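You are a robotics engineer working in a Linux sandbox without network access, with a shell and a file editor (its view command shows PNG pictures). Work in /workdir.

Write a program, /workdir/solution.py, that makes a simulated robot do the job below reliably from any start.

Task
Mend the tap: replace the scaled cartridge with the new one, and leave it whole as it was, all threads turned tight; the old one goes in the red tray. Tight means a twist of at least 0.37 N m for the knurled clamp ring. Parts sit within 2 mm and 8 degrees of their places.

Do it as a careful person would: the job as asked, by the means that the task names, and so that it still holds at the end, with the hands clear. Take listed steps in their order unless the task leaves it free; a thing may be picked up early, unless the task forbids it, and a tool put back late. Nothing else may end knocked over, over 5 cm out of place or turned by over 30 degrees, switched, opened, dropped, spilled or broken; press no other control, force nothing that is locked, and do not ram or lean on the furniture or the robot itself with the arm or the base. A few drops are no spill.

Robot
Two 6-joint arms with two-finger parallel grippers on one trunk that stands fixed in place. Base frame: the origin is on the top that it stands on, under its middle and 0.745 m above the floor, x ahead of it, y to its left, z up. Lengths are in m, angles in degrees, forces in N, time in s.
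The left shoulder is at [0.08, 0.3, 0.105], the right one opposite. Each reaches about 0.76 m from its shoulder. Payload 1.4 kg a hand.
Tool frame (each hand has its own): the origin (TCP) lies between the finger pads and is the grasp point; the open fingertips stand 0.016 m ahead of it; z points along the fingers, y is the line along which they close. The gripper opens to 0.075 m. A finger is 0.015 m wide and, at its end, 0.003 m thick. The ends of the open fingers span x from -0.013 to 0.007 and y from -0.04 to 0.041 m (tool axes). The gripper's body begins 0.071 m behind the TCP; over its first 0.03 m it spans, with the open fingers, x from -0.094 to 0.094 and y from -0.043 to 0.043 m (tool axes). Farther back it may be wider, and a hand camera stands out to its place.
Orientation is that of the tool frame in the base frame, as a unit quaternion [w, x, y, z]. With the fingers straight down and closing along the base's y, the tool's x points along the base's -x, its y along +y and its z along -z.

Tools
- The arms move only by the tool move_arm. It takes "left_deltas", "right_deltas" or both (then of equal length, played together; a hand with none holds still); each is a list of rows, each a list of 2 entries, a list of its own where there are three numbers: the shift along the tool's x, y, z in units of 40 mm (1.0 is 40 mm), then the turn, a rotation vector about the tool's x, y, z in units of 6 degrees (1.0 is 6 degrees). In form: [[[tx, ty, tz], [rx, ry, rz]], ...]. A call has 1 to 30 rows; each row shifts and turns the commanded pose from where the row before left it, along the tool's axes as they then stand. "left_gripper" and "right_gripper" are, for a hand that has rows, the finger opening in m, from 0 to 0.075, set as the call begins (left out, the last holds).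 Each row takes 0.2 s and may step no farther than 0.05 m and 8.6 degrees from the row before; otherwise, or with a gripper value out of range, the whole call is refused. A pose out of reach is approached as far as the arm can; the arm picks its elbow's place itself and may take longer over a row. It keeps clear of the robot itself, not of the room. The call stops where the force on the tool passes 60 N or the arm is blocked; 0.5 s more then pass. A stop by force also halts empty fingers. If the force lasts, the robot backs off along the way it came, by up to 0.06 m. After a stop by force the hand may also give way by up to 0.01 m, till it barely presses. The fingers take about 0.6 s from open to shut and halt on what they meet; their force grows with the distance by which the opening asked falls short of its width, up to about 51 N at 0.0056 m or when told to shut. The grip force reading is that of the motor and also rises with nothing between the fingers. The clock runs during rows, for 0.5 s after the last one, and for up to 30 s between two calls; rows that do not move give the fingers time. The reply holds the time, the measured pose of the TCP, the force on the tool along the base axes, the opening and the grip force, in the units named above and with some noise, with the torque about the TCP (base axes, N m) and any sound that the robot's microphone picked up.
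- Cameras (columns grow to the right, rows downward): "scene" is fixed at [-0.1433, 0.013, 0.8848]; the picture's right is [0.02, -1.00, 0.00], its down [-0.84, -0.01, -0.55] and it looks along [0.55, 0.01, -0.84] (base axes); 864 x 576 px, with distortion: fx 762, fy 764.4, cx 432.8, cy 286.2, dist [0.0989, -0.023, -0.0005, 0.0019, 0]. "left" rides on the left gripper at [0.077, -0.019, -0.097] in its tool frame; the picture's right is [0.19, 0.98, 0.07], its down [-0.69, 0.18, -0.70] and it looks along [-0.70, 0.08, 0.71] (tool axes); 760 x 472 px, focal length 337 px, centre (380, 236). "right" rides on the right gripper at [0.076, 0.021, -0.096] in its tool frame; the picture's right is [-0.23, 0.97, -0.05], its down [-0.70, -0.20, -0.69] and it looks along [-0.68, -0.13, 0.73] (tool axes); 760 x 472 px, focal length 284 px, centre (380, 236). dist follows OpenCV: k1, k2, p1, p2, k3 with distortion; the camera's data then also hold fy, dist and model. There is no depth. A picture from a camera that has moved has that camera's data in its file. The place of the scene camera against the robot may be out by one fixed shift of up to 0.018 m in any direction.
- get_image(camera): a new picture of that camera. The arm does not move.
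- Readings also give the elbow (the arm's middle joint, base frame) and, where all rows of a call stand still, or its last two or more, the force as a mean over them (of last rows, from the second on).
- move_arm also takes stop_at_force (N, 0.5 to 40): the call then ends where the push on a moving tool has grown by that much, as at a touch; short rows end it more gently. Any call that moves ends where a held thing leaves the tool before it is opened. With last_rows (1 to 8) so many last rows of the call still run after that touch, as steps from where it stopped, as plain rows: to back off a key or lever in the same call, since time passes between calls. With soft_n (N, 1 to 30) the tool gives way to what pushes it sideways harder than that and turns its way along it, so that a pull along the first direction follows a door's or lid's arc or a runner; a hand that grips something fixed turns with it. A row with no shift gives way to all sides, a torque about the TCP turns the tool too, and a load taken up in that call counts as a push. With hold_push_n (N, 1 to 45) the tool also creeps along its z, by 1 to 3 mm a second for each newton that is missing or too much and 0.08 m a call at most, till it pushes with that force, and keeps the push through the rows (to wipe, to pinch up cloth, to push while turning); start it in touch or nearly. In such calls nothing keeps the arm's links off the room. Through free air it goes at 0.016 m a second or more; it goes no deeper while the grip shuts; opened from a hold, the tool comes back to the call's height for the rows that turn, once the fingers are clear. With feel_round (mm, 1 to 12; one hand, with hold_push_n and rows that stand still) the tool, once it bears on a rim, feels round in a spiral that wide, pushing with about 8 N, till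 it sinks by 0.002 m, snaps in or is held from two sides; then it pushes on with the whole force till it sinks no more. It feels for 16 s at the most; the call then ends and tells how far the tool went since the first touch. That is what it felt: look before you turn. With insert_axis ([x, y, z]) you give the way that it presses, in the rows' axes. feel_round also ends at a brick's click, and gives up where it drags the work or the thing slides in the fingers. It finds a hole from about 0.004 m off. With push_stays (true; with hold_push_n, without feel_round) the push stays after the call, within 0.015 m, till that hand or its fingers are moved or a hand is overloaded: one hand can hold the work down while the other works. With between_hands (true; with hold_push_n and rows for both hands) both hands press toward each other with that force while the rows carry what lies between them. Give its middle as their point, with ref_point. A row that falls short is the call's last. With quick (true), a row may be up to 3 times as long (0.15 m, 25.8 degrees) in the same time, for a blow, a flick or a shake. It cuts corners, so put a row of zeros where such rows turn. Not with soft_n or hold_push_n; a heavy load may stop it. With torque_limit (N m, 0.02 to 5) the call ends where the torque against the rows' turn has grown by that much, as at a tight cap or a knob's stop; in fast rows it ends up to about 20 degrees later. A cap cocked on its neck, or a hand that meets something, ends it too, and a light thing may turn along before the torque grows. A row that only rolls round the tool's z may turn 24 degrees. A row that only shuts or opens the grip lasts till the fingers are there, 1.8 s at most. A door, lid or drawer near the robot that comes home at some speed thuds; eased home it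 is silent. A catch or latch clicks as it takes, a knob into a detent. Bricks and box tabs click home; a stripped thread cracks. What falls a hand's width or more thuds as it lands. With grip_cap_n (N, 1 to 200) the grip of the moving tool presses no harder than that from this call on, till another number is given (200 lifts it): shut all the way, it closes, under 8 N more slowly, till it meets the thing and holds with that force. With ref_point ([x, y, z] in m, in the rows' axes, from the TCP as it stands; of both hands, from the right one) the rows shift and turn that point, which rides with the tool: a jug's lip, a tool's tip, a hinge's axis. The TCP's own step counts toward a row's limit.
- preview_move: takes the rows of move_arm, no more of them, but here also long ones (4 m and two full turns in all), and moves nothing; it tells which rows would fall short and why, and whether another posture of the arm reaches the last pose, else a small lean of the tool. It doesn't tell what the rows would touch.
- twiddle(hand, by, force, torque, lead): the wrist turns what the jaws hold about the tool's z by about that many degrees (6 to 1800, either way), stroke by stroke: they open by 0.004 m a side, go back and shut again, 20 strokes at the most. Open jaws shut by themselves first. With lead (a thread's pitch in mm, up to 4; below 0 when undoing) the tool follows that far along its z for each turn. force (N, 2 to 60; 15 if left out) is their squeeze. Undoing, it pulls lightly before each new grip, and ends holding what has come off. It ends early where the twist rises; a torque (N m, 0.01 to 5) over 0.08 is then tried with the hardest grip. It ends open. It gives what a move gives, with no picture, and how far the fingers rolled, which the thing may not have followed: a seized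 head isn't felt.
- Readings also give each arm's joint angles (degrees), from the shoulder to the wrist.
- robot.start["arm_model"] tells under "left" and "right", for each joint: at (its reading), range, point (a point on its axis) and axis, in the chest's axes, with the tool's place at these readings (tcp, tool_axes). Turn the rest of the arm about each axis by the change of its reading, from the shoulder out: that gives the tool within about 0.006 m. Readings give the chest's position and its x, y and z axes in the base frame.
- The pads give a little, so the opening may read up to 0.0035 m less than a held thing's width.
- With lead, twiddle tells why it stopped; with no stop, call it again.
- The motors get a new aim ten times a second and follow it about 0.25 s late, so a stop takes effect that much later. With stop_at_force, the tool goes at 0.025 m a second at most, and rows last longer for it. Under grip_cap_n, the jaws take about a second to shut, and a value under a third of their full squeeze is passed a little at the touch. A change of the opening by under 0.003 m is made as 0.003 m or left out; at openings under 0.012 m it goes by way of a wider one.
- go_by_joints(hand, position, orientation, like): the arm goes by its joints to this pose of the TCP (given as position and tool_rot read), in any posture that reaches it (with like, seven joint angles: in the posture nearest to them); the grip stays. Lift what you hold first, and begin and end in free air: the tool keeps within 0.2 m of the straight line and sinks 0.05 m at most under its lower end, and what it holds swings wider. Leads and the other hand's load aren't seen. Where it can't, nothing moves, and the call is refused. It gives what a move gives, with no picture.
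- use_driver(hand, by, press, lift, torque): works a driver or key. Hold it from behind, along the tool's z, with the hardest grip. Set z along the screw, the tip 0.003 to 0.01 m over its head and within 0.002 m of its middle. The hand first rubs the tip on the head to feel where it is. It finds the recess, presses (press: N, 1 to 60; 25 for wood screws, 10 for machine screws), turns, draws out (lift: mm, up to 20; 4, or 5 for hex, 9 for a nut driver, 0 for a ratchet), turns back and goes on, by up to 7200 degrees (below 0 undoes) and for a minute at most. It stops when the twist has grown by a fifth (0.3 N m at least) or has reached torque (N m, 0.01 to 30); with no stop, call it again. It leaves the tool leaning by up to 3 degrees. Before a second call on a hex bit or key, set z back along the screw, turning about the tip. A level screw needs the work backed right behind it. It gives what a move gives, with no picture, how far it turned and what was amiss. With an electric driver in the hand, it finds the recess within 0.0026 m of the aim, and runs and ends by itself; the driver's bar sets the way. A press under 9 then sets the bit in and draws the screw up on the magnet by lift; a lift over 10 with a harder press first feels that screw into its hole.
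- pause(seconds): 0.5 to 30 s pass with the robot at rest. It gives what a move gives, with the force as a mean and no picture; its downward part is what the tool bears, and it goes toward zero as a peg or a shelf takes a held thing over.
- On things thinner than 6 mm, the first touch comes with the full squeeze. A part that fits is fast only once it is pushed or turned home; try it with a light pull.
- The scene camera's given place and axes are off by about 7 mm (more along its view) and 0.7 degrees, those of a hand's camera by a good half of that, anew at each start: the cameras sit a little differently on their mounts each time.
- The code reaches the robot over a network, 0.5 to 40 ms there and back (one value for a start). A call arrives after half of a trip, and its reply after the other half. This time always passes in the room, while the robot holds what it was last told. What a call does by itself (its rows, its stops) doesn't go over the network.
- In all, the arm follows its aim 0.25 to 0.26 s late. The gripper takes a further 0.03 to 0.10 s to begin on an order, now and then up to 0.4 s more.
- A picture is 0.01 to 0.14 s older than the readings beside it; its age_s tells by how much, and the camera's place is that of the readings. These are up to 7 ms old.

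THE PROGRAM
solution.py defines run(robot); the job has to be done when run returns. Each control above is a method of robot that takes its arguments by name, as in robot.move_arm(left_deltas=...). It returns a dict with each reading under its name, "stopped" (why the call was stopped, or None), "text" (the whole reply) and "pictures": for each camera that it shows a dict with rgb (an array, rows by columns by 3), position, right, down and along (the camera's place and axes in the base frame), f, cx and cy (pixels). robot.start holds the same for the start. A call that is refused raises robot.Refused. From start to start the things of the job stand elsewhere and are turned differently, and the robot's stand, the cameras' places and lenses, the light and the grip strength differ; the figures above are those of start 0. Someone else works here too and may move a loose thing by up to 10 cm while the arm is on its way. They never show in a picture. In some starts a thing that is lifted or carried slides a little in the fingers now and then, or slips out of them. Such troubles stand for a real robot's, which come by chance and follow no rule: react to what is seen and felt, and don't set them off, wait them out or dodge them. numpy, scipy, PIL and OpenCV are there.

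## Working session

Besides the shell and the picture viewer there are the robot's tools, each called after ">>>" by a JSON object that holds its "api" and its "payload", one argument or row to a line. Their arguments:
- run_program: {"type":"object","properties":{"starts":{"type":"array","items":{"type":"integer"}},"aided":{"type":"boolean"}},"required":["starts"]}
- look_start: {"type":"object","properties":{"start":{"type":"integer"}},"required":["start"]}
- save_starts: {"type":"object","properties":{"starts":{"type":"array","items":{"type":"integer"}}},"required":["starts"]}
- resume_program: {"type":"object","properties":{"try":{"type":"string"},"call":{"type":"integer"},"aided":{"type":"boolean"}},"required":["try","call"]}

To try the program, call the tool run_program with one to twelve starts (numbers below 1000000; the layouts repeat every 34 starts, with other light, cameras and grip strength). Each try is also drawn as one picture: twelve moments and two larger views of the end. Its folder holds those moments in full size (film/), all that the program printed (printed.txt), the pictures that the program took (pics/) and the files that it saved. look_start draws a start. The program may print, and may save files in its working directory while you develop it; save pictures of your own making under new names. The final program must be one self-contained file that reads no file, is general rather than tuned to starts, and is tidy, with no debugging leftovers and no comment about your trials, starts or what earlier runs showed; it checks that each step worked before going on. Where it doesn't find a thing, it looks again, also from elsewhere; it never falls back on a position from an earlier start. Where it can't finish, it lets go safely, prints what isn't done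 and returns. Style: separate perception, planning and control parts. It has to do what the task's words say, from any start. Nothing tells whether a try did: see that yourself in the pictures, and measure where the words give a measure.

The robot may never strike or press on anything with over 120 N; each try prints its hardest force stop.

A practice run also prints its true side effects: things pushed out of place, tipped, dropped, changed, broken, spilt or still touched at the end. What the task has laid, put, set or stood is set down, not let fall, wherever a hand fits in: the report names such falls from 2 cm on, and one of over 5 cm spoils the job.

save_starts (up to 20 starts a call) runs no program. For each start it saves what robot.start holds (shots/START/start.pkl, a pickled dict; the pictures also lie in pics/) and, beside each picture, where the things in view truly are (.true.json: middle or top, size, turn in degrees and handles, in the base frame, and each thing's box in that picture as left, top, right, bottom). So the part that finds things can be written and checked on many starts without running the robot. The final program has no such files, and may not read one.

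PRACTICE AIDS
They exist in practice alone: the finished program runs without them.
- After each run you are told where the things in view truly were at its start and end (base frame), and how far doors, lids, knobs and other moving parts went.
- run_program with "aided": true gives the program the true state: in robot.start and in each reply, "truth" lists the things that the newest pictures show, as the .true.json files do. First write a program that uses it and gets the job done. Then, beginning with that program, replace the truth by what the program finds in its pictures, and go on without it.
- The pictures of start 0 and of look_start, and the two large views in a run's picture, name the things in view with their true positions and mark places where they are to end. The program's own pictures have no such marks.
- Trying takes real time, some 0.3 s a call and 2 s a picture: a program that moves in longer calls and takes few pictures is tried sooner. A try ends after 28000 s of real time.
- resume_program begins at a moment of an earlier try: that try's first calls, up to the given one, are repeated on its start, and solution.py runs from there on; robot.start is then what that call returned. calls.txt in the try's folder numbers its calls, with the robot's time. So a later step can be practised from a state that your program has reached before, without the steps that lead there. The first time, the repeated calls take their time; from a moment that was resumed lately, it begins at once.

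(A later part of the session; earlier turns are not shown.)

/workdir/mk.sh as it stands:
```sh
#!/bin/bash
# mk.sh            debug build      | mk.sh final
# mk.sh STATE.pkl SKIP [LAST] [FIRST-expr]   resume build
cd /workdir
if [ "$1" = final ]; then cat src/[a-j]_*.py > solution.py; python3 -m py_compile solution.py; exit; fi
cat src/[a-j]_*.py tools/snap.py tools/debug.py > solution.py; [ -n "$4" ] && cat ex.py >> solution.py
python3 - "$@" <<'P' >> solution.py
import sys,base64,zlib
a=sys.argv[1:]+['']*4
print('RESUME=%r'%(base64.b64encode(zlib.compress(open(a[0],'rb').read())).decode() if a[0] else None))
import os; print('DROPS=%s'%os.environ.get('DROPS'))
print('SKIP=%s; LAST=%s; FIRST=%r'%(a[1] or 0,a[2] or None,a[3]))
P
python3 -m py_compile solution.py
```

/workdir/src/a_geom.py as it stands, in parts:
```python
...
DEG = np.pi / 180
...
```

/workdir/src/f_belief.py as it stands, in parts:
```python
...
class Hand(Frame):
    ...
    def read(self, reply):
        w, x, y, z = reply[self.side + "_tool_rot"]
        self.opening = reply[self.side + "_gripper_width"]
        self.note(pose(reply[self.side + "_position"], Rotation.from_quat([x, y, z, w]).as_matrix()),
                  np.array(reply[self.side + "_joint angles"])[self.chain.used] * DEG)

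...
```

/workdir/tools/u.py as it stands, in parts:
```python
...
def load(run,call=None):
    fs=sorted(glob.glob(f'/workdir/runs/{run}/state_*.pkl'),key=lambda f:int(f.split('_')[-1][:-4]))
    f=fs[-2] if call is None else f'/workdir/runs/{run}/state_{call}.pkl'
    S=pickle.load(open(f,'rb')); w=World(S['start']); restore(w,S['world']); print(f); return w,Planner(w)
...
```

View /workdir/runs/057_start244/film.png

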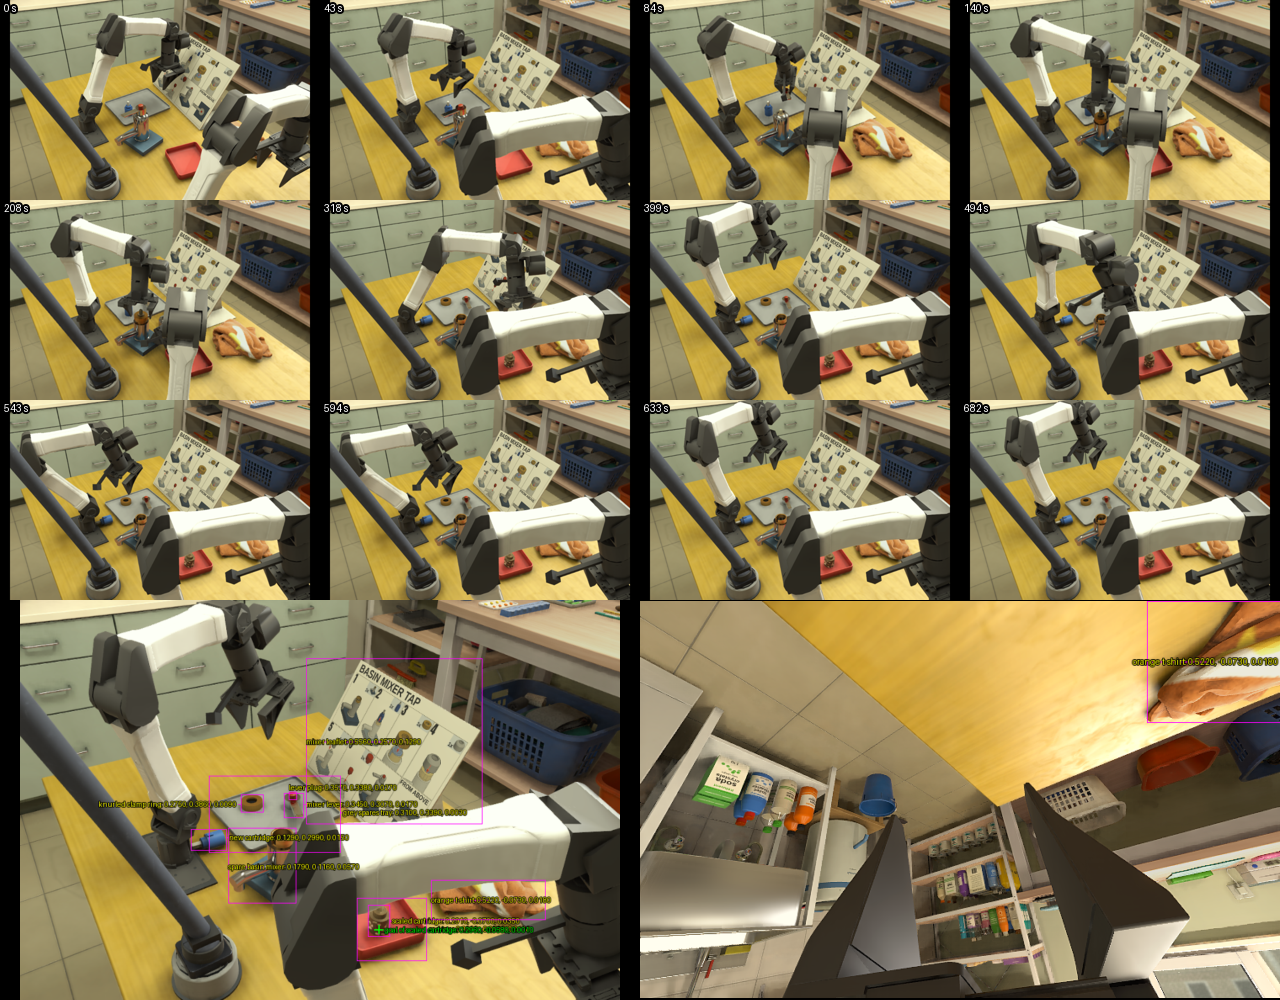

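```bash
cd /workdir; ls runs/057_start244 runs/057_start244/pics | head -30; ls runs/057_start244/pics | wc -l; sed -n 120,175p runs/057_start244/calls.txt | cut -c1-200; grep -n "FOOTPLATE\|MAST" src/*.py
```

```text
runs/057_start244:
calls.txt
film
film.png
pics
printed.txt
solution.py

runs/057_start244/pics:
000_left.json
000_left.png
000_right.json
000_right.png
000_scene.json
000_scene.png
001_left.json
001_left.png
002_right.json
002_right.png
003_scene.json
003_scene.png
007_scene.json
007_scene.png
008_scene.json
008_scene.png
011_left.json
011_left.png
013_right.json
013_right.png
017_scene.json
194
120 219.1 s get_image
121 224.8 s move_arm
122 224.8 s get_image
123 226.4 s move_arm
124 227.8 s move_arm
125 228.5 s move_arm
126 229.4 s move_arm
127 230.5 s move_arm
128 231.6 s move_arm
129 231.6 s get_image
130 232.7 s move_arm
131 237.7 s move_arm
132 237.7 s get_image
133 239.4 s move_arm
134 239.4 s get_image
135 240.8 s move_arm
136 241.7 s move_arm
137 242.6 s move_arm
138 243.3 s move_arm
139 244.0 s move_arm
140 244.7 s move_arm
141 245.4 s move_arm
142 246.2 s move_arm
143 247.0 s move_arm
144 247.7 s move_arm
145 248.4 s move_arm
146 249.1 s move_arm
147 250.0 s move_arm
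148 251.3 s move_arm
149 251.3 s get_image
150 253.3 s move_arm
151 255.0 s move_arm
152 258.2 s move_arm
153 260.7 s move_arm
154 260.7 s get_image
155 262.4 s move_arm
156 263.7 s move_arm
157 264.4 s move_arm
158 265.3 s move_arm
159 266.5 s move_arm
160 267.8 s move_arm
161 267.8 s get_image
162 270.9 s move_arm
163 270.9 s get_image
164 273.6 s move_arm
165 273.6 s get_image
166 275.2 s move_arm
167 275.2 s get_image
168 276.5 s move_arm
169 277.4 s move_arm
170 278.5 s move_arm
171 281.8 s move_arm
172 282.5 s go_by_joints
173 283.2 s go_by_joints
174 285.1 s move_arm
175 285.1 s get_image
src/d_models.py:12:MAST = [Lathe([(0, 0), (60, 0), (60, 60), (0, 60)]), rod((10, 0, 0), (-102, 0, 650), 38)]
src/d_models.py:13:BEHIND_MAST = box((-700, -20), (-20, 20), (0, 400))
src/d_models.py:14:FOOTPLATE = box((-46, 46), (-113, 113), (0, 61))  # under each arm, with the room that the robot keeps from it
src/f_belief.py:212:        return np.min([*(solid.distance(apply(inverse(solid.frame), points)) for solid in (*MAST, BEHIND_MAST)),
src/f_belief.py:213:                       *(FOOTPLATE.distance(points - hand.chain.foot) for hand in self.hands)], 0)
src/g_eyes.py:120:            screens = self.others(thing) + [(solid, inverse(self.camera.place)) for solid in MAST]
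```

```bash
cd /workdir && ./mk.sh "" 0 5 && cat tools/u.py && cat tools/mc.py && sed -n 1,108p src/d_models.py
```

```text
exec(open('/workdir/tools/dev.py').read())
def load(run,call=None):
    fs=sorted(glob.glob(f'/workdir/runs/{run}/state_*.pkl'),key=lambda f:int(f.split('_')[-1][:-4]))
    f=fs[-2] if call is None else f'/workdir/runs/{run}/state_{call}.pkl'
    S=pickle.load(open(f,'rb')); w=World(S['start']); restore(w,S['world']); print(f); return w,Planner(w)
def why(w,p,hand,part):
    for (grips,width,_),depth in itertools.product(part.model.makeshift,np.array([8,5,2,0,-4])*MM):
        tools=part.place@grips@shift(z=depth)
        corners = np.array([(x, y, 14, 1 / MM) for x in (-4, 7) for y in np.array([-1, 1]) * (width / MM / 2 + 13)])
        above = (tools @ corners.T * MM)[:, 2].min(1) - w.floor(part.middle)
        ok=(tools[:, 2, 2] < -0.7) & (tools[:, 2, 0] < 0.55); ok2=ok& (above > 3.5 * MM)
        t=tools[ok2]
        if not len(t): print(' ',width,depth,ok.sum(),0); continue
        q,s=hand.readings_for(t); m=np.minimum(hand.chain.margin(q),(q[:,2]-hand.chain.low[2])/3-3*DEG); r=(s<.3*MM)&(m>2*DEG)
        if not r.any(): print(' ',width,depth,ok.sum(),len(t),0); continue
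        c=p.clearance(hand,q[r],min(width+.02,OPEN),[part]); c2=p.clearance(hand,q[r],min(width+.01,OPEN),[part])
        c3={o.name[:4]:round(p.clearance(hand,q[r],min(width+.02,OPEN),[part,o]).max()*1000,1) for o in w.things}
        lk=np.isfinite(p.cost(hand,lookout(t[r]),OPEN,[part]))
        print(' ',width,depth,ok.sum(),len(t),r.sum(),'clear %.1f narrow %.1f'%(c.max()*1000,c2.max()*1000),'look',lk.sum(),'both',(lk&(c>.002)).sum(),{k:float(v) for k,v in c3.items() if v>c.max()*1000+.1})
if __name__=='__main__':
  for n,pn in (('031_start42','old'),('031_start44','new'),('031_start45','lever')):
    w,p=load(n); part=getattr(w,pn); print(six(part.place),'tilt',tilt(part.place)/DEG,part.place[:3,2])
    for h in w.hands: print(h.side); why(w,p,h,part)
__name__='x'
exec(open('/tmp/u.py').read())
import collections
def cases(n,seed=0):
    rng=np.random.default_rng(seed)
    runs=sorted(glob.glob('runs/039_*')+glob.glob('runs/035_*')+glob.glob('runs/043_*'))
    for run in runs:
        call=[int(l.split()[0]) for l in open(run+'/say.txt') if '>attempt put_aside lever' in l][0]
        S=pickle.load(open(f'{run}/state_{call}.pkl','rb'))
        for _ in range(n):
            w=World(S['start']); restore(w,S['world']); p=Planner(w)
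            for h in w.hands: h.joints=h.readings_for(p.rest(h))[0][0]; h.opening=OPEN; h.correct(np.zeros(12))
            name=rng.choice(['lever','dome','ring','old']); part=getattr(w,name); w.lever.lose()
            lie=dict(lever=[(0,0),(20,0),(7,90),(7,-90),(2,180)],dome=[(0,0),(180,0)],ring=[(0,0),(180,0)],old=[(90,0)])[name]
            a,b=lie[rng.integers(len(lie))]; R=turn(z=rng.uniform(0,6.3))@turn(x=a*DEG)@turn(y=b*DEG)
            d=turn(z=rng.uniform(0,6.3))[:3,0]; far=0.09+rng.exponential(.06); last=None; touch=False
            for s in np.arange(.07,far,.003):
                T=pose((w.tap.position+d*s-apply(R,part.model.middle))*[1,1,0])@R
                T=shift(z=w.floor(apply(T,part.model.middle))-part.model.lowest(T))@T
                H=apply(T,part.model.hull); H=np.vstack([H,(H+apply(T,part.model.middle))/2])
                if p.gap(H,[part]).min()>0 or (w.from_trunk(H).min()>-.009 and p.gap(H,[part]).min()==w.from_trunk(H).min()): last=T
                elif last is not None: touch=True; break
            if last is None: continue
            w.stand(part,last,doubt(2,2)); yield run,name,(a,b),touch,w,p,part
def nearest(w,p,part):
    H=apply(part.place,part.model.hull); g=p.gap(H,[part]).min()
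    return next((t.name for t in w.things if t is not part and p.gap(H,[part,t]).min()>g),'trunk'),g
def grippable(w,p,part): return any(p.can_pick(h,part) for h in w.hands) or any(np.isfinite(p.makeshift(h,part)[0]) for h in w.hands)
if len(sys.argv)>1:
    N=0; bad=[]
    for run,name,lie,touch,w,p,part in cases(int(sys.argv[1]),int(sys.argv[2])):
        N+=1
        if not grippable(w,p,part):
            n,g=nearest(w,p,part); print(run[5:],name,lie,f1(part.middle*1000,0),n,round(g*1000),flush=True); bad.append((run,name,snapshot(w)))
    print(len(bad),'of',N); pickle.dump(bad,open(f'/tmp/bad{sys.argv[2]}.pkl','wb'))


# ======================================================================================
# Models of the hand and of the things (mm); a thing's origin is the middle of its underside
# ======================================================================================

FINGER = [(-40, -53.0, 7.1, 2.45, 18.7), (-13.1, -28.7, 7.1, 0.85, 7.5),
          (0.5, -16.6, 7.1, 0.05, 5.05), (13.95, -3.8, 6.95, -0.05, 2.8)]
FINGER_ROOT = [(-75, -60, 14, 2, 36), (-40, -54, 8, 2, 20)]
FINGERTIP = shift(1.6 * MM, 0, 14 * MM)
OPEN = 75 * MM
MAST = [Lathe([(0, 0), (60, 0), (60, 60), (0, 60)]), rod((10, 0, 0), (-102, 0, 650), 38)]
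BEHIND_MAST = box((-700, -20), (-20, 20), (0, 400))
FOOTPLATE = box((-46, 46), (-113, 113), (0, 61))  # under each arm, with the room that the robot keeps from it


def hand_solids(opening, weight=0.0):
    """The fingers and the gripper's body in the tool frame."""
    half = opening / MM / 2
    counts = [14] * 4 + [10] * 4 + [8] * 4 + [0] * 4 + [3] * 4
    margin = 0.0 if weight else 0.7
    solids = [box((-45, 30), (-70, 70), (-110, -66), weight=0)]
    for side in (-1, 1):
        def sections(table):
            return [(z + margin, x0 - margin, x1 + margin, *sorted((side * (half + y0), side * (half + y1 + margin))))
                    for z, x0, x1, y0, y1 in table]
        solids += [Loft(sections(FINGER), colour="dark", weight=weight, counts=counts),
                   Loft(sections(FINGER_ROOT), weight=0)]
    return solids


class Model:
    """What a thing looks like.

    A clue is a patch that gives it away: a colour (None for many edges), a radius and a middle. The thing looks
    the same after a turn by period (degrees; 0 if it is round). bulk is what it fills, and roughness tells how
    far off its solids may be.
    """

    def __init__(self, name, solids, clues, period, bulk=None, roughness=1.0):
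        self.name, self.solids, self.bulk = name, solids, bulk or solids
        self.clues = [(colour, radius * MM, np.array(middle) * MM) for colour, radius, middle in clues]
        _, self.size, self.middle = self.clues[0]
        self.period, self.roughness = period * DEG, roughness
        self.hull = np.vstack([apply(solid.frame, solid.hull()) for solid in solids])

    def attitudes(self):
        """The orientations in which it is searched for."""
        return [turn(z=angle) for angle in np.arange(0, self.period, 7.5 * DEG)]

    def lowest(self, place):
        return apply(place, self.hull)[:, 2].min()


class Tray(Model):
    FLOOR = 4 * MM

    def __init__(self, name, colour, x, y, height):
        outside = Loft([(0, 3 - x, x - 3, 3 - y, y - 3), (height, -x, x, -y, y)], colour=colour, spacing=3.5)
        walls = [box(*spans, (0, height)) for side in (-1, 1)
                 for spans in ((sorted((side * x, side * (x - 5))), (-y, y)),
                               ((-x, x), sorted((side * y, side * (y - 5)))))]
        super().__init__(name, [outside], [(colour, (x + y) / 2, (0, 0, height / 2))], 90 if x == y else 180,
                         walls, roughness=7.0)
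        self.half = np.array([x, y]) * MM


class Leaflet(Model):
    def __init__(self):
        sheet = shift(y=-74 * MM) @ turn(x=-30 * DEG)
        frames = ((-210, 210), (0, 297)), ((-201, 0), (7, 136)), ((0, 201), (136, 265)), ((-101, 101), (7, 265))
        super().__init__("leaflet", [Panel(x, z, sheet) for x, z in frames], [(None, 120, (0, 0, 128))], 360,
                         [box((-220, 220), (-8, 30), (0, 305), frame=sheet)], roughness=3.0)

    def attitudes(self):
        """It is put up to be read, so it faces the robot."""
        return [attitude for attitude in super().attitudes() if attitude[0, 1] > 0.4]


class Part(Model):
    """A part of the tap.

    In the tap it sits at the height seat. It comes free when it has risen by travel, and is above everything
    when it has risen by lift. It is gripped with the fingertips at the height tips, where it is so wide, and with
    the hand turned by one of directions (degrees). push gives a firm and the hardest force to seat it with
    while it is held. A part that snaps into place has a crown: the height and the width at which to press on it.

    After a fall it may lie in one of lies (degrees about x and y), and is then taken by one of its makeshift
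    grips. Tilted by up to righting (degrees), it comes upright by itself. It may also hang on the stem in one of
    hooks: a tilt, and how far aside and how high its middle is.
    """

    def __init__(self, *looks, seat, travel, lift, tips, width, push, lies, makeshift, righting, crown=None,
                 directions=range(0, 360, 10), square=False, roll_axis=None, hooks=()):
        super().__init__(*looks)
        self.seat, self.travel, self.lift, self.tips, self.width = np.array([seat, travel, lift, tips, width]) * MM
        self.push, self.crown, self.directions, self.square = push, crown, np.array(directions) * DEG, square
        self.lies, self.makeshift, self.righting, self.roll_axis = lies, makeshift, righting * DEG, roll_axis
        self.hooks = hooks

    def attitudes(self):
        result = []
        for pitch, roll in [(0, 0), *self.lies]:
            lie = turn(x=pitch * DEG) @ turn(y=roll * DEG)
            count = 30 if self.period else 1 + round(17 * np.sin(tilt(lie)))
            result += [turn(z=2 * np.pi * k / count) @ lie for k in range(count)]
        return result
```

>>> {"api": "run_program", "payload": {
  "starts": [244],
  "aided": true
}}

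```text
start 244: the program ran to its end; ended at 308 s after 172 calls; force stops 0; side effects: none; picture: runs/058_start244/film.png
truly, at the start (base frame, m): spare basin mixer middle [0.179, 0.116, 0.057], turned -76.0 degrees; new cartridge middle [0.247, 0.303, 0.035], turned 134.0 degrees; dome cover middle [0.21, 0.124, 0.117], turned -76.0 degrees; mixer lever middle [0.178, 0.116, 0.154], turned -76.0 degrees; lever plug middle [0.21, 0.124, 0.163], turned -76.0 degrees; red tray top [0.296, -0.058, 0.001], turned -101.0 degrees; grey spares tray middle [0.31, 0.339, 0.003], turned -88.0 degrees; mixer leaflet middle [0.556, 0.257, 0.129], turned -94.0 degrees; orange t-shirt middle [0.522, -0.073, 0.018], its own corners (two of the hem, then the upper outer ends) [[0.573, -0.051, 0.0], [0.518, -0.079, -0.002], [0.491, -0.011, -0.002], [0.563, -0.189, -0.002]], the middle of its top edge [0.476, -0.107, -0.002], 22% lying open; red tray middle [0.296, -0.058, 0.011], turned -101.0 degrees
truly, at the end (base frame, m): spare basin mixer middle [0.179, 0.116, 0.057], turned -76.0 degrees; new cartridge middle [0.247, 0.303, 0.035], turned 134.0 degrees; dome cover middle [0.358, 0.324, 0.017], turned -1.0 degrees; mixer lever middle [0.388, 0.044, 0.012], turned -65.0 degrees; scaled cartridge middle [0.291, -0.07, 0.035], turned -60.0 degrees; red tray top [0.296, -0.058, 0.001], turned -101.0 degrees; grey spares tray middle [0.31, 0.339, 0.003], turned -88.0 degrees; mixer leaflet middle [0.556, 0.257, 0.129], turned -94.0 degrees; red tray middle [0.296, -0.058, 0.011], turned -101.0 degrees; orange t-shirt middle [0.522, -0.073, 0.018], its own corners (two of the hem, then the upper outer ends) [[0.573, -0.051, 0.0], [0.518, -0.079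, -0.002], [0.491, -0.011, -0.002], [0.563, -0.189, -0.002]], the middle of its top edge [0.476, -0.107, -0.002], 22% lying open
Trouble: the lever slipped out of the fingers
The tap is mended.
```

```bash
cd /workdir && sed -n 126,260p src/d_models.py; cat src/e_arm.py
```

```text
def grips_at(frame, width, directions=range(0, 360, 12), leans=range(-180, 180, 6), cost=0.0):
    """Tool poses with the fingertips at the origin of a frame, how wide the thing is there, and what they cost."""
    leaned = np.array([leaning(0, lean * DEG) @ inverse(FINGERTIP) for lean in leans])
    return np.vstack([frame @ turn(z=direction * DEG) @ leaned for direction in directions]), width * MM, cost


def cartridge(name, colour):
    solids = [Lathe([(0, 0), (17.6, 0), (17.6, 36.1), (12, 36.1), (12, 47.3), (0, 47.9)], colour=colour),
              box((-4.55, 4.55), (-4.55, 4.55), (47.9, 67.6), spacing=1.0),
              box((-3.3, 3.3), (-21.1, -17.2), (22.5, 34), colour=colour, spacing=1.0)]
    return Part(name, solids, [(colour, 20, (0, 0, 25))], 360,
                seat=86, travel=34.1, lift=34.1, tips=55.5, width=8.3, push=(20, 40), square=True,
                directions=[flat + askew for flat in range(0, 360, 90) for askew in (0, -15, 15)],
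                lies=[(25, 0), (68, 0), (90, 0), (112, 0)], makeshift=[grips_at(shift(z=22 * MM), 36)], righting=22,
                hooks=[(13, 4, 141), (27, 8, 137), (42, 11, 136), (58, 13, 134), (75, 14, 133)])


PLATE_TOP = 20.4 * MM
THREAD_LENGTH, THREAD_LEAD = 4.5 * MM, 1.5 * MM / (2 * np.pi)
HANDLE = shift(0, -52 * MM, 24.9 * MM) @ turn(x=-8.8 * DEG)
HANDLE_GRIPS = [grips_at(HANDLE @ turn(y=side * 90 * DEG), width, (90, 270), range(-6, 46, 6))
                for side, width in enumerate((17.8, 4.9, 17.8, 4.9))]
HUB_GRIPS = grips_at(shift(z=7 * MM), 37, [side + askew for side in (0, 180) for askew in range(-36, 37, 12)],
                     range(-126, -53, 6), cost=30.0)
ANY_TILT = [(angle, 0) for angle in range(30, 181, 30)]

TAP = Model("tap", [box((-65, 65), (-55, 55), (-0.5, 20.4), colour="blue", spacing=2.5),
                    Lathe([(0, 20.4), (30.8, 20.4), (30.8, 22), (28.1, 25), (28.1, 104), (0, 104)]),
                    Lathe([(18.35, 104), (21.1, 104), (21.1, 120.1), (18.35, 120.1)]).smooth_at(0),
                    rod((0, -20, 57.6), (0, -106, 79.1), 10.2),
                    rod((0, -106, 79.1), (0, -118.5, 77.6), 10.2),
                    rod((0, -106, 79), (0, -106.1, 56), 9, weight=0)], [("blue", 60, (0, 0, 15))], 360)
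GREY_TRAY = Tray("grey tray", "blue", 100, 120, 12)
RED_TRAY = Tray("red tray", "red", 65, 65, 28)
LEAFLET = Leaflet()
OLD_CARTRIDGE = cartridge("old cartridge", None)
NEW_CARTRIDGE = cartridge("new cartridge", "blue")
RING = Part("clamp ring",
            [Lathe([(21.3, 0), (24.9, 0), (24.9, 16.4), (12.6, 16.4), (12.6, 11.2), (21.3, 11.2)]).smooth_at(5)],
            [("brass", 25, (0, 0, 10)), (None, 25, (0, 0, 10))], 0,
            seat=110, travel=12.3, lift=44, tips=6.5, width=49, push=(4, 4),
            lies=ANY_TILT, makeshift=[grips_at(shift(z=8 * MM), 49)], righting=42,
            hooks=[(20, 7, 133), (40, 12, 138)])
DOME = Part("dome",
            [Lathe([(26, 0), (28.05, 0), (28.05, 23.3), (25.2, 28.3), (19, 31.5), (13.2, 33), (13.2, 31), (26, 24)])
             .smooth_at(7)],
            [(None, 28, (0, 0, 18))], 0,
            seat=104, travel=23.4, lift=50, tips=8.5, width=55.4, push=(20, 20), crown=(31.5, 34),
            lies=ANY_TILT, makeshift=[grips_at(shift(z=13 * MM), 55.4)], righting=42,
            hooks=[(20, 7, 139), (39, 14, 137)])
LEVER = Part("lever",
             [Lathe([(0, 0), (19.07, 0), (19.07, 23.4), (0, 23.4)]),
              Loft([(17, -8.9, 8.9, 17, 21.9), (85.8, -8.9, 8.9, 27.7, 32.5)], turn(x=90 * DEG)),
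              Lathe([(0, 23.4), (8.8, 23.4), (8.8, 32.7), (5.3, 34.7), (0, 34.7)], colour="red")],
             [(None, 30, (0, -20, 18)), ("red", 9, (0, 0, 30))], 360,
             seat=140.5, travel=13.4, lift=13.4, tips=8.5, width=37, push=(20, 20), crown=(23.4, 25),
             directions=(70, 80, 90, 100, 110),
             lies=[(20, 0), (-18, 0), (-36, 0), (2, 180), (-18, 180), (-36, 180),
                   (0, 35), (0, -35), (7, 90), (7, -90), (-36, 90), (-36, -90), (8, 138), (8, -138)],
             makeshift=[*HANDLE_GRIPS, HUB_GRIPS], righting=40, roll_axis=(0, 1, 0))


# ======================================================================================
# Kinematics of one arm; joint angles and poses may come in stacks
# ======================================================================================

class Chain:
    """The six joints of an arm, from the model that the robot gives."""

    def __init__(self, start, side):
        model = start["arm_model"][side]
        self.used = [k for k, (low, high) in enumerate(model["range"]) if high > low]
        chest = pose(start["chest position"], np.array(start["chest axes"], float).T)
        self.home = np.array(model["at"])[self.used] * DEG
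        self.low, self.high = np.array(model["range"])[self.used].T * DEG
        self.points = apply(chest, np.array(model["point"])[self.used])
        self.axes = unit(np.array(model["axis"])[self.used] @ chest[:3, :3].T)
        self.tool = chest @ pose(model["tcp"], Rotation.from_matrix(np.array(model["tool_axes"]).T).as_matrix())
        self.foot = self.points[0] * [1, 1, 0]
        self.twists = np.zeros((6, 4, 4))
        for twist, point, axis in zip(self.twists, self.points, self.axes):
            twist[:3] = np.c_[skew(axis), np.cross(point, axis)]

    def links(self, joints):
        """How the base and each link have moved from the posture in which the model is given."""
        angles = np.moveaxis(joints - self.home, -1, 0)[..., None, None]
        frames = [np.eye(4) + 0 * angles[0]]
        for twist, angle in zip(self.twists, angles):
            frames.append(frames[-1] @ (np.eye(4) + np.sin(angle) * twist + (1 - np.cos(angle)) * (twist @ twist)))
        return np.stack(frames, -3)

    def forward(self, joints):
        return self.links(joints)[..., -1, :, :] @ self.tool

    def slopes(self, joints):
        """The tool's pose, and how it shifts and turns along the base axes with each joint."""
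        frames = self.links(joints)
        tool, turns = frames[..., -1, :, :] @ self.tool, frames[..., :6, :3, :3]
        axes = (turns @ self.axes[..., None])[..., 0]
        arms = tool[..., None, :3, 3] - (turns @ self.points[..., None])[..., 0] - frames[..., :6, :3, 3]
        return tool, np.concatenate([np.cross(axes, arms), axes], -1).swapaxes(-1, -2)

    def solve(self, targets, near=None, spare=0.0, strictness=0.15):
        """The joint angles that come nearest to a stack of poses, and by how far each falls short."""
        targets = np.reshape(targets, (-1, 4, 4))
        joints = np.zeros((len(targets), 6)) + ([0, 0.1, 1.8, 0.8, np.pi / 2, 0] if near is None else near)
        if near is None:
            away = bearing(targets[:, :3, 3] - self.foot) - bearing(self.tool[:3, 3] - self.foot)
            joints[:, 0] = self.home[0] + away * self.axes[0, 2]
        weights = np.repeat([1, strictness], 3)
        for _ in range(40):
            tool, slopes = self.slopes(joints)
            error = np.c_[(targets - tool)[:, :3, 3], rotation_vector(targets @ inverse(tool))] * weights
            slopes = slopes * weights[:, None]
            pull = (error[:, None] @ slopes)[:, 0]
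            free = ~np.where(pull > 0, joints >= self.high - spare, joints <= self.low + spare)
            slopes = slopes * free[:, None]
            step = np.linalg.solve(slopes.swapaxes(1, 2) @ slopes + 1e-6 * np.eye(6), (pull * free)[..., None])[..., 0]
            if np.abs(step).max() < 1e-5:
                break
            step /= np.maximum(1, np.abs(step).max(1, keepdims=True) / 0.3)
            joints = np.clip(joints + step, self.low + spare, self.high - spare)
        return joints, length(error)

    def margin(self, joints):
        """How far the nearest joint is from its end."""
        return np.minimum(joints - self.low, self.high - joints).min(-1)


class Bulk:
    """Balls that cover an arm, from the base to the fingers."""

    def __init__(self, chain, camera):
        self.chain, self.camera = chain, camera / MM
        shoulder, elbow, wrist = chain.points[1:4]
        self.trunk = [(0, chain.foot + UP * z, 0.04) for z in (0.03, 0.07)]
        self.trunk += [(2, shoulder + share * (elbow - shoulder), 0.036) for share in (0, 0.17, 0.34, 0.51, 0.7)]
        self.limb = [(3, elbow + share * (wrist - elbow), 0.05 - 0.012 * share) for share in np.linspace(0, 1, 6)]
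        self.limb += [(4, apply(chain.tool, point), 0.035) for point in ((-0.108, 0, -0.165), (-0.085, 0, -0.21))]
        self.first_of_hand = len(self.trunk) + len(self.limb)

    def hand(self, opening):
        """Rows of x, y, z and radius in the tool frame."""
        rows = [(-43, 0, -165, 35), (-43, 0, -120, 35), (*self.camera + (6, 0, -7), 21),
                (*self.camera * (0.45, 0.6, 1.15), 12)]
        for side, half in ((-1, -opening / MM / 2), (1, opening / MM / 2)):
            rows += [(x, side * 27, -88, 19) for x in (-78, -46, -12)]
            rows += [(x, half + side * y, z, r) for x, y, z, r in (
                (0, 17, -62, 16), (-44, 17, -62, 16), (-1, 10, -36, 9), (-42, 10, -36, 9),
                (3, 4, -12, 4), (-24, 4, -12, 4), (2, 1.5, 11, 2))]
        return np.array(rows) * MM

    def balls(self, joints, opening, load=np.zeros((0, 3))):
        """Their middles for each posture, and their radii; load are more points in the tool frame."""
        hand = np.vstack([self.hand(opening), np.c_[load, np.zeros(len(load))]])
        links, points, radii = zip(*self.trunk, *self.limb, *((6, apply(self.chain.tool, b[:3]), b[3]) for b in hand))
        frames = self.chain.links(joints)[..., list(links), :3, :]
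        return (frames @ np.c_[np.array(points), np.ones(len(points))][..., None])[..., 0], np.array(radii)
```

```bash
cd /workdir && cat src/f_belief.py; cat tools/snap.py | head -30
```

```text
# ======================================================================================
# Perception, part 2: what is believed about the things, the cameras and the arms
# ======================================================================================

class Estimate:
    """A pose, and how its error (a nudge in its own frame) follows from the errors of the filter's numbers."""

    def __init__(self, T, slopes):
        self.pose, self.slopes = T, slopes

    def __matmul__(self, other):
        return Estimate(self.pose @ other.pose, adjoint(inverse(other.pose)) @ self.slopes + other.slopes)

    def inverse(self):
        return Estimate(inverse(self.pose), -adjoint(self.pose) @ self.slopes)


class Filter:
    """One Kalman filter over the errors of all frames."""

    def __init__(self):
        self.frames, self.covariance = [], np.zeros((0, 0))

    def add(self, frame, covariance):
        slots = slice(len(self.covariance), len(self.covariance) + len(covariance))
        self.covariance = np.pad(self.covariance, (0, len(covariance)))
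        self.covariance[slots, slots] = covariance
        self.frames.append(frame)
        return slots

    def spread(self, estimate):
        return estimate.slopes @ self.covariance @ estimate.slopes.T

    def update(self, estimate, prior, mean, covariance):
        """Takes in a fit of an estimate's nudge that started from the given prior."""
        gain = self.covariance @ estimate.slopes.T @ np.linalg.inv(prior)
        self.covariance = self.covariance - gain @ (prior - covariance) @ gain.T
        self.covariance = (self.covariance + self.covariance.T) / 2
        for frame in self.frames:
            frame.correct((gain @ mean)[frame.slots])


class Frame:
    """An uncertain pose in a parent frame."""

    def __init__(self, filter_, parent, T, covariance):
        self.filter, self.parent, self.pose = filter_, parent, T
        self.slots = filter_.add(self, covariance)

    def own_slopes(self):
        return np.eye(6)

    def estimate(self):
        slopes = np.zeros((6, len(self.filter.covariance)))
        slopes[:, self.slots] = self.own_slopes()
        own = Estimate(self.pose, slopes)
        return self.parent.estimate() @ own if self.parent else own

    def seen_from(self, other):
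        return other.estimate().inverse() @ self.estimate()

    @property
    def place(self):
        """The pose in the base frame."""
        return self.parent.place @ self.pose if self.parent else self.pose

    @property
    def position(self):
        return self.place[:3, 3]

    def within(self, other):
        return inverse(other.place) @ self.place

    def correct(self, change):
        self.pose = self.pose @ nudge(change)

    def loosen(self, covariance):
        self.filter.covariance[self.slots, self.slots] += covariance

    def attach(self, parent, T, covariance, inherited=(0, 0, 0, 0, 0, 0)):
        """Puts the frame at T in a new parent; the marked parts of its error stay what they were."""
        change = np.eye(len(self.filter.covariance))
        change[self.slots] = self.seen_from(parent).slopes * np.array(inherited)[:, None]
        self.filter.covariance = change @ self.filter.covariance @ change.T
        self.parent, self.pose = parent, T
        self.loosen(covariance)


class Hand(Frame):
    """Where a tool truly is. Each joint is off its reading by a steady offset and by play that changes."""
    OFFSET, PLAY = 1.8 * DEG, 0.35 * DEG

    def __init__(self, filter_, start, side):
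        super().__init__(filter_, None, None, np.diag(np.repeat([self.OFFSET, self.PLAY], 6) ** 2))
        self.side, self.chain, self.errors = side, Chain(start, side), np.zeros(12)
        self.joints, self.troubled = self.chain.home, []  # troubled: postures in which something went wrong
        self.read(start)
        mount = inverse(self.chain.forward(self.joints)) @ Picture(start["pictures"][side]).given
        self.camera, self.given_mount = Frame(filter_, self, mount, doubt((2.5, 2.5, 4), 0.35)), mount
        self.bulk = Bulk(self.chain, mount[:3, 3])

    @property
    def offsets(self):
        return self.errors[:6] + self.errors[6:]

    def read(self, reply):
        w, x, y, z = reply[self.side + "_tool_rot"]
        self.opening = reply[self.side + "_gripper_width"]
        self.note(pose(reply[self.side + "_position"], Rotation.from_quat([x, y, z, w]).as_matrix()),
                  np.array(reply[self.side + "_joint angles"])[self.chain.used] * DEG)

    def note(self, tool, angles):
        """Takes in a new reading of the tool's pose. The farther a joint has gone, the less is known of its play."""
        joints = self.chain.solve(tool, angles, -10 * DEG)[0][0]
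        travel = np.abs(joints - self.joints)
        keep = np.ones(len(self.filter.covariance))
        keep[self.slots][6:] = np.exp(-np.minimum(travel / (10 * DEG), 0.03) - travel / (25 * DEG)
                                      - travel.max() / (80 * DEG))
        self.filter.covariance *= np.outer(keep, keep)
        self.filter.covariance += np.diag((1 - keep ** 2) * self.PLAY ** 2)
        self.joints = joints
        self.correct(self.errors * (keep[self.slots] - 1))

    def strain(self):
        """Notes that a great load has come or gone, under which the joints give unread."""
        self.loosen(np.diag(np.repeat([0, 1 * DEG], 6) ** 2))

    def correct(self, change):
        self.errors = self.errors + change
        self.pose = self.chain.forward(self.joints + self.offsets)

    def own_slopes(self):
        slopes = np.kron(np.eye(2), self.pose[:3, :3].T) @ self.chain.slopes(self.joints + self.offsets)[1]
        return np.c_[slopes, slopes]

    def readings_for(self, targets, near=None):
        """The joint readings at which the tool is truly at each target, and by how far it falls short."""
        joints, short = self.chain.solve(targets, near, -6 * DEG)
        return joints - self.offsets, short

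    def balls(self, joints=None, opening=None, **load):
        joints = self.joints if joints is None else joints
        return self.bulk.balls(joints + self.offsets, self.opening if opening is None else opening, **load)


class Thing(Frame):
    """A thing of the job. It has no parent while it is not known where it is."""

    def __init__(self, filter_, model):
        super().__init__(filter_, None, np.eye(4), doubt(1, 1))
        self.model, self.name, self.seated = model, model.name, False
        self.makeshift = None  # the width at which it is gripped, if that is not by its proper grip

    @property
    def width(self):
        return self.makeshift or self.model.width

    @property
    def middle(self):
        return apply(self.place, self.model.middle)

    def attach(self, *arguments, **options):
        super().attach(*arguments, **options)
        self.seated = False

    def lose(self):
        self.parent, self.pose, self.seated = None, self.place, False


class World:
    """All frames that the job needs."""

    def __init__(self, start):
        self.filter = Filter()
        self.table = Frame(self.filter, None, np.eye(4), doubt((0, 0, 7), 0))
        self.hands = self.left, self.right = [Hand(self.filter, start, side) for side in ("left", "right")]
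        scene = Frame(self.filter, None, Picture(start["pictures"]["scene"]).given, doubt((9, 9, 14), 0.6))
        self.cameras = {"scene": scene, "left": self.left.camera, "right": self.right.camera}
        self.things = [Thing(self.filter, model) for model in (
            TAP, GREY_TRAY, RED_TRAY, OLD_CARTRIDGE, NEW_CARTRIDGE, RING, DOME, LEVER, LEAFLET)]
        (self.tap, self.grey_tray, self.red_tray, self.old, self.new, self.ring, self.dome, self.lever,
         self.leaflet) = self.things
        for part in (self.old, self.ring, self.dome, self.lever):
            self.seat(part)

    def seat(self, part):
        part.attach(self.tap, shift(z=part.model.seat), doubt(0.1, 0.1))
        part.seated = True

    def hold(self, hand, part, T):
        """Notes that a part is in the fingers, which fix it best along the line on which they close."""
        part.attach(hand, T, doubt((0.8, 0.15, 1), (0.4, 1.2, 0.4), inverse(T)) + doubt(0, (0, 0, 1.5)))

    def known(self, frame):
        return frame in (self.table, *self.hands) or (frame is not None and self.known(frame.parent))

    def held_by(self, hand):
        return next((thing for thing in self.things if thing.parent is hand), None)

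    def members(self, thing):
        """A thing and the parts that are seated in it."""
        return [thing] + [part for part in self.things if part.seated and part.parent is thing]

    def inside(self, tray, positions):
        """How far positions lie within the outline of a tray."""
        return (tray.model.half - np.abs(apply(inverse(tray.place), positions)[..., :2])).min(-1)

    def from_trunk(self, points):
        """How far points are from the fixed parts of the robot."""
        return np.min([*(solid.distance(apply(inverse(solid.frame), points)) for solid in (*MAST, BEHIND_MAST)),
                       *(FOOTPLATE.distance(points - hand.chain.foot) for hand in self.hands)], 0)

    def floor(self, positions):
        """The height of what a thing would stand on at each position."""
        height = np.zeros(np.shape(positions)[:-1])
        for tray in filter(self.known, (self.grey_tray, self.red_tray)):
            height = np.where(self.inside(tray, positions) > 0, Tray.FLOOR, height)
        if self.known(self.tap):
            beside_plate = TAP.solids[0].beyond(apply(inverse(self.tap.place), positions))[..., :2].max(-1)
            height = np.where(beside_plate < 0, PLATE_TOP, height)
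        return height + self.table.position[2]

    def resting(self, part, place):
        """A pose, raised or lowered until the part rests on what is under it."""
        return shift(z=self.floor(place[:3, 3]) - part.model.lowest(place)) @ place

    def stand(self, thing, place, covariance, **options):
        """Notes that a thing rests on the table or in a tray, at a pose in the base frame."""
        thing.attach(self.table, inverse(self.table.place) @ place, covariance, **options)


# ---------------- development only: state snapshots ----------------
def snapshot(world):
    F=world.filter.frames
    return dict(cov=world.filter.covariance.copy(),frames=[dict(pose=f.pose.copy(),parent=F.index(f.parent) if f.parent else None,
        **{k:(np.copy(getattr(f,k)) if isinstance(getattr(f,k),np.ndarray) else getattr(f,k)) for k in ('seated','errors','joints','opening') if hasattr(f,k)}) for f in F])
def restore(world,s):
    F=world.filter.frames; n=len(s['cov']); world.filter.covariance[:n,:n]=s['cov']
    for f,d in zip(F,s['frames']):
        for k,v in d.items(): setattr(f,k,(F[v] if v is not None else None) if k=='parent' else (np.copy(v) if isinstance(v,np.ndarray) else v))
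TRUE_NAMES={'tap':'spare basin mixer','grey tray':'grey spares tray','red tray':'red tray','old cartridge':'scaled cartridge','new cartridge':'new cartridge','clamp ring':'clamp ring','dome':'dome cover','lever':'mixer lever','leaflet':'mixer leaflet'}
TRUE_OFFS={'spare basin mixer':32,'new cartridge':1.7,'scaled cartridge':1.7,'mixer lever':33.4,'mixer leaflet':-22.5}
def true_place(tr,name):
    for t in tr or []:
        if TRUE_NAMES.get(name,name) in t['name'] and 'foot_top_z' in t:
            return shift(*t['centre'][:2],t['foot_top_z'][0])@turn(z=t['yaw']*DEG)@shift(y=TRUE_OFFS.get(t['name'],0)*MM)
def f1(v,n=1): return '['+' '.join('%.*f'%(n,x) for x in np.ravel(v))+']'
def six(T,n=1):
    s=as_six(T); return f1(np.r_[s[:3]*1000,s[3:]/DEG],n)
```

```bash
cd /workdir && export OMP_NUM_THREADS=1 OPENBLAS_NUM_THREADS=1 && ls runs/057_start244/pics | grep png | sed -n '58,100p' | tr '\n' ' ' && cat > /tmp/c244.py <<'P'
__name__='x'
exec(open('/workdir/tools/u.py').read())
def pic(run,n):
    d=json.load(open(f'/workdir/runs/{run}/pics/{n}.json')); d['rgb']=cv2.imread(f'/workdir/runs/{run}/pics/{n}.png')[...,::-1].copy(); return d
S=pickle.load(open('/workdir/runs/058_start244/state_172.pkl','rb'))
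w,p=load('058_start244',172)
print(w.left.chain.foot,w.left.chain.low/DEG,w.left.chain.high/DEG)
for t in w.things: print(t.name,six(t.place,0))
d=pic('057_start244','175_scene'); print({k:v for k,v in d.items() if k!='rgb'})
P
python3 /tmp/c244.py
```

```text
228_scene.png 230_scene.png 232_left.png 233_scene.png 236_left.png 237_scene.png 239_left.png 241_left.png 245_right.png 246_scene.png 248_scene.png 250_left.png 251_scene.png 254_left.png 255_scene.png 257_left.png 259_left.png 262_right.png 263_scene.png 265_scene.png 267_left.png 268_scene.png 271_left.png 272_scene.png 275_right.png 276_scene.png 278_scene.png 280_left.png 281_scene.png 284_left.png 285_scene.png 288_right.png 289_scene.png 291_scene.png 293_left.png 294_scene.png 297_left.png 298_scene.png 301_right.png 302_scene.png /workdir/runs/058_start244/state_172.pkl
[0.06 0.3  0.  ] [-148.  -88.    2.  -88.    2. -118.] [173. 118. 175.  88. 178. 118.]
tap [219 123 -5 -0 0 -76]
grey tray [319 341 -7 0 0 92]
red tray [305 -62 -7 0 -0 79]
old cartridge [303 -71 -2 -0 -0 -60]
new cartridge [255 304 -2 -0 -0 44]
clamp ring [357 183 -6 0 -0 -140]
dome [365 326 -2 0 -0 0]
lever [399 81 11 25 -87 16]
leaflet [544 261 -5 -0 -0 -94]Traceback (most recent call last):
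  File "/tmp/c244.py", line 9, in <module>
    d=pic('057_start244','175_scene'); print({k:v for k,v in d.items() if k!='rgb'})
  File "/tmp/c244.py", line 4, in pic
    d=json.load(open(f'/workdir/runs/{run}/pics/{n}.json')); d['rgb']=cv2.imread(f'/workdir/runs/{run}/pics/{n}.png')[...,::-1].copy(); return d
                ~~~~^^^^^^^^^^^^^^^^^^^^^^^^^^^^^^^^^^^^^^
FileNotFoundError: [Errno 2] No such file or directory: '/workdir/runs/057_start244/pics/175_scene.json'
```

```bash
cd /workdir && export OMP_NUM_THREADS=1 OPENBLAS_NUM_THREADS=1 && ls runs/057_start244/pics | grep png | sed -n '44,58p' | tr '\n' ' '; cat runs/057_start244/pics/228_scene.json | tr -d '\n ' | cut -c1-900; python3 - <<'P'
import cv2,numpy as np,glob
fs=['228_scene','232_left','239_left','241_left','245_right','259_left']
ims=[cv2.resize(cv2.imread(f'runs/057_start244/pics/{f}.png'),(640,420)) for f in fs]
for i,f in zip(ims,fs): cv2.putText(i,f,(5,20),0,0.7,(255,255,255),2)
cv2.imwrite('view/a244.png',np.vstack([np.hstack(ims[:3]),np.hstack(ims[3:])]))
P
```

```text
195_left.png 204_scene.png 206_left.png 207_scene.png 210_left.png 211_scene.png 214_right.png 215_scene.png 217_scene.png 219_left.png 220_scene.png 223_left.png 224_scene.png 227_right.png 228_scene.png {"position":[-0.1592,-0.5825,0.723],"right":[0.8439,-0.5364,0.0],"down":[-0.3014,-0.4742,-0.8272],"along":[0.4437,0.6981,-0.5619],"f":785.1,"cx":423.2,"cy":298.7,"fy":784.1,"dist":[0.1,-0.0142,0.0008,-0.0005,0],"model":"radial","age_s":0.105}
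```

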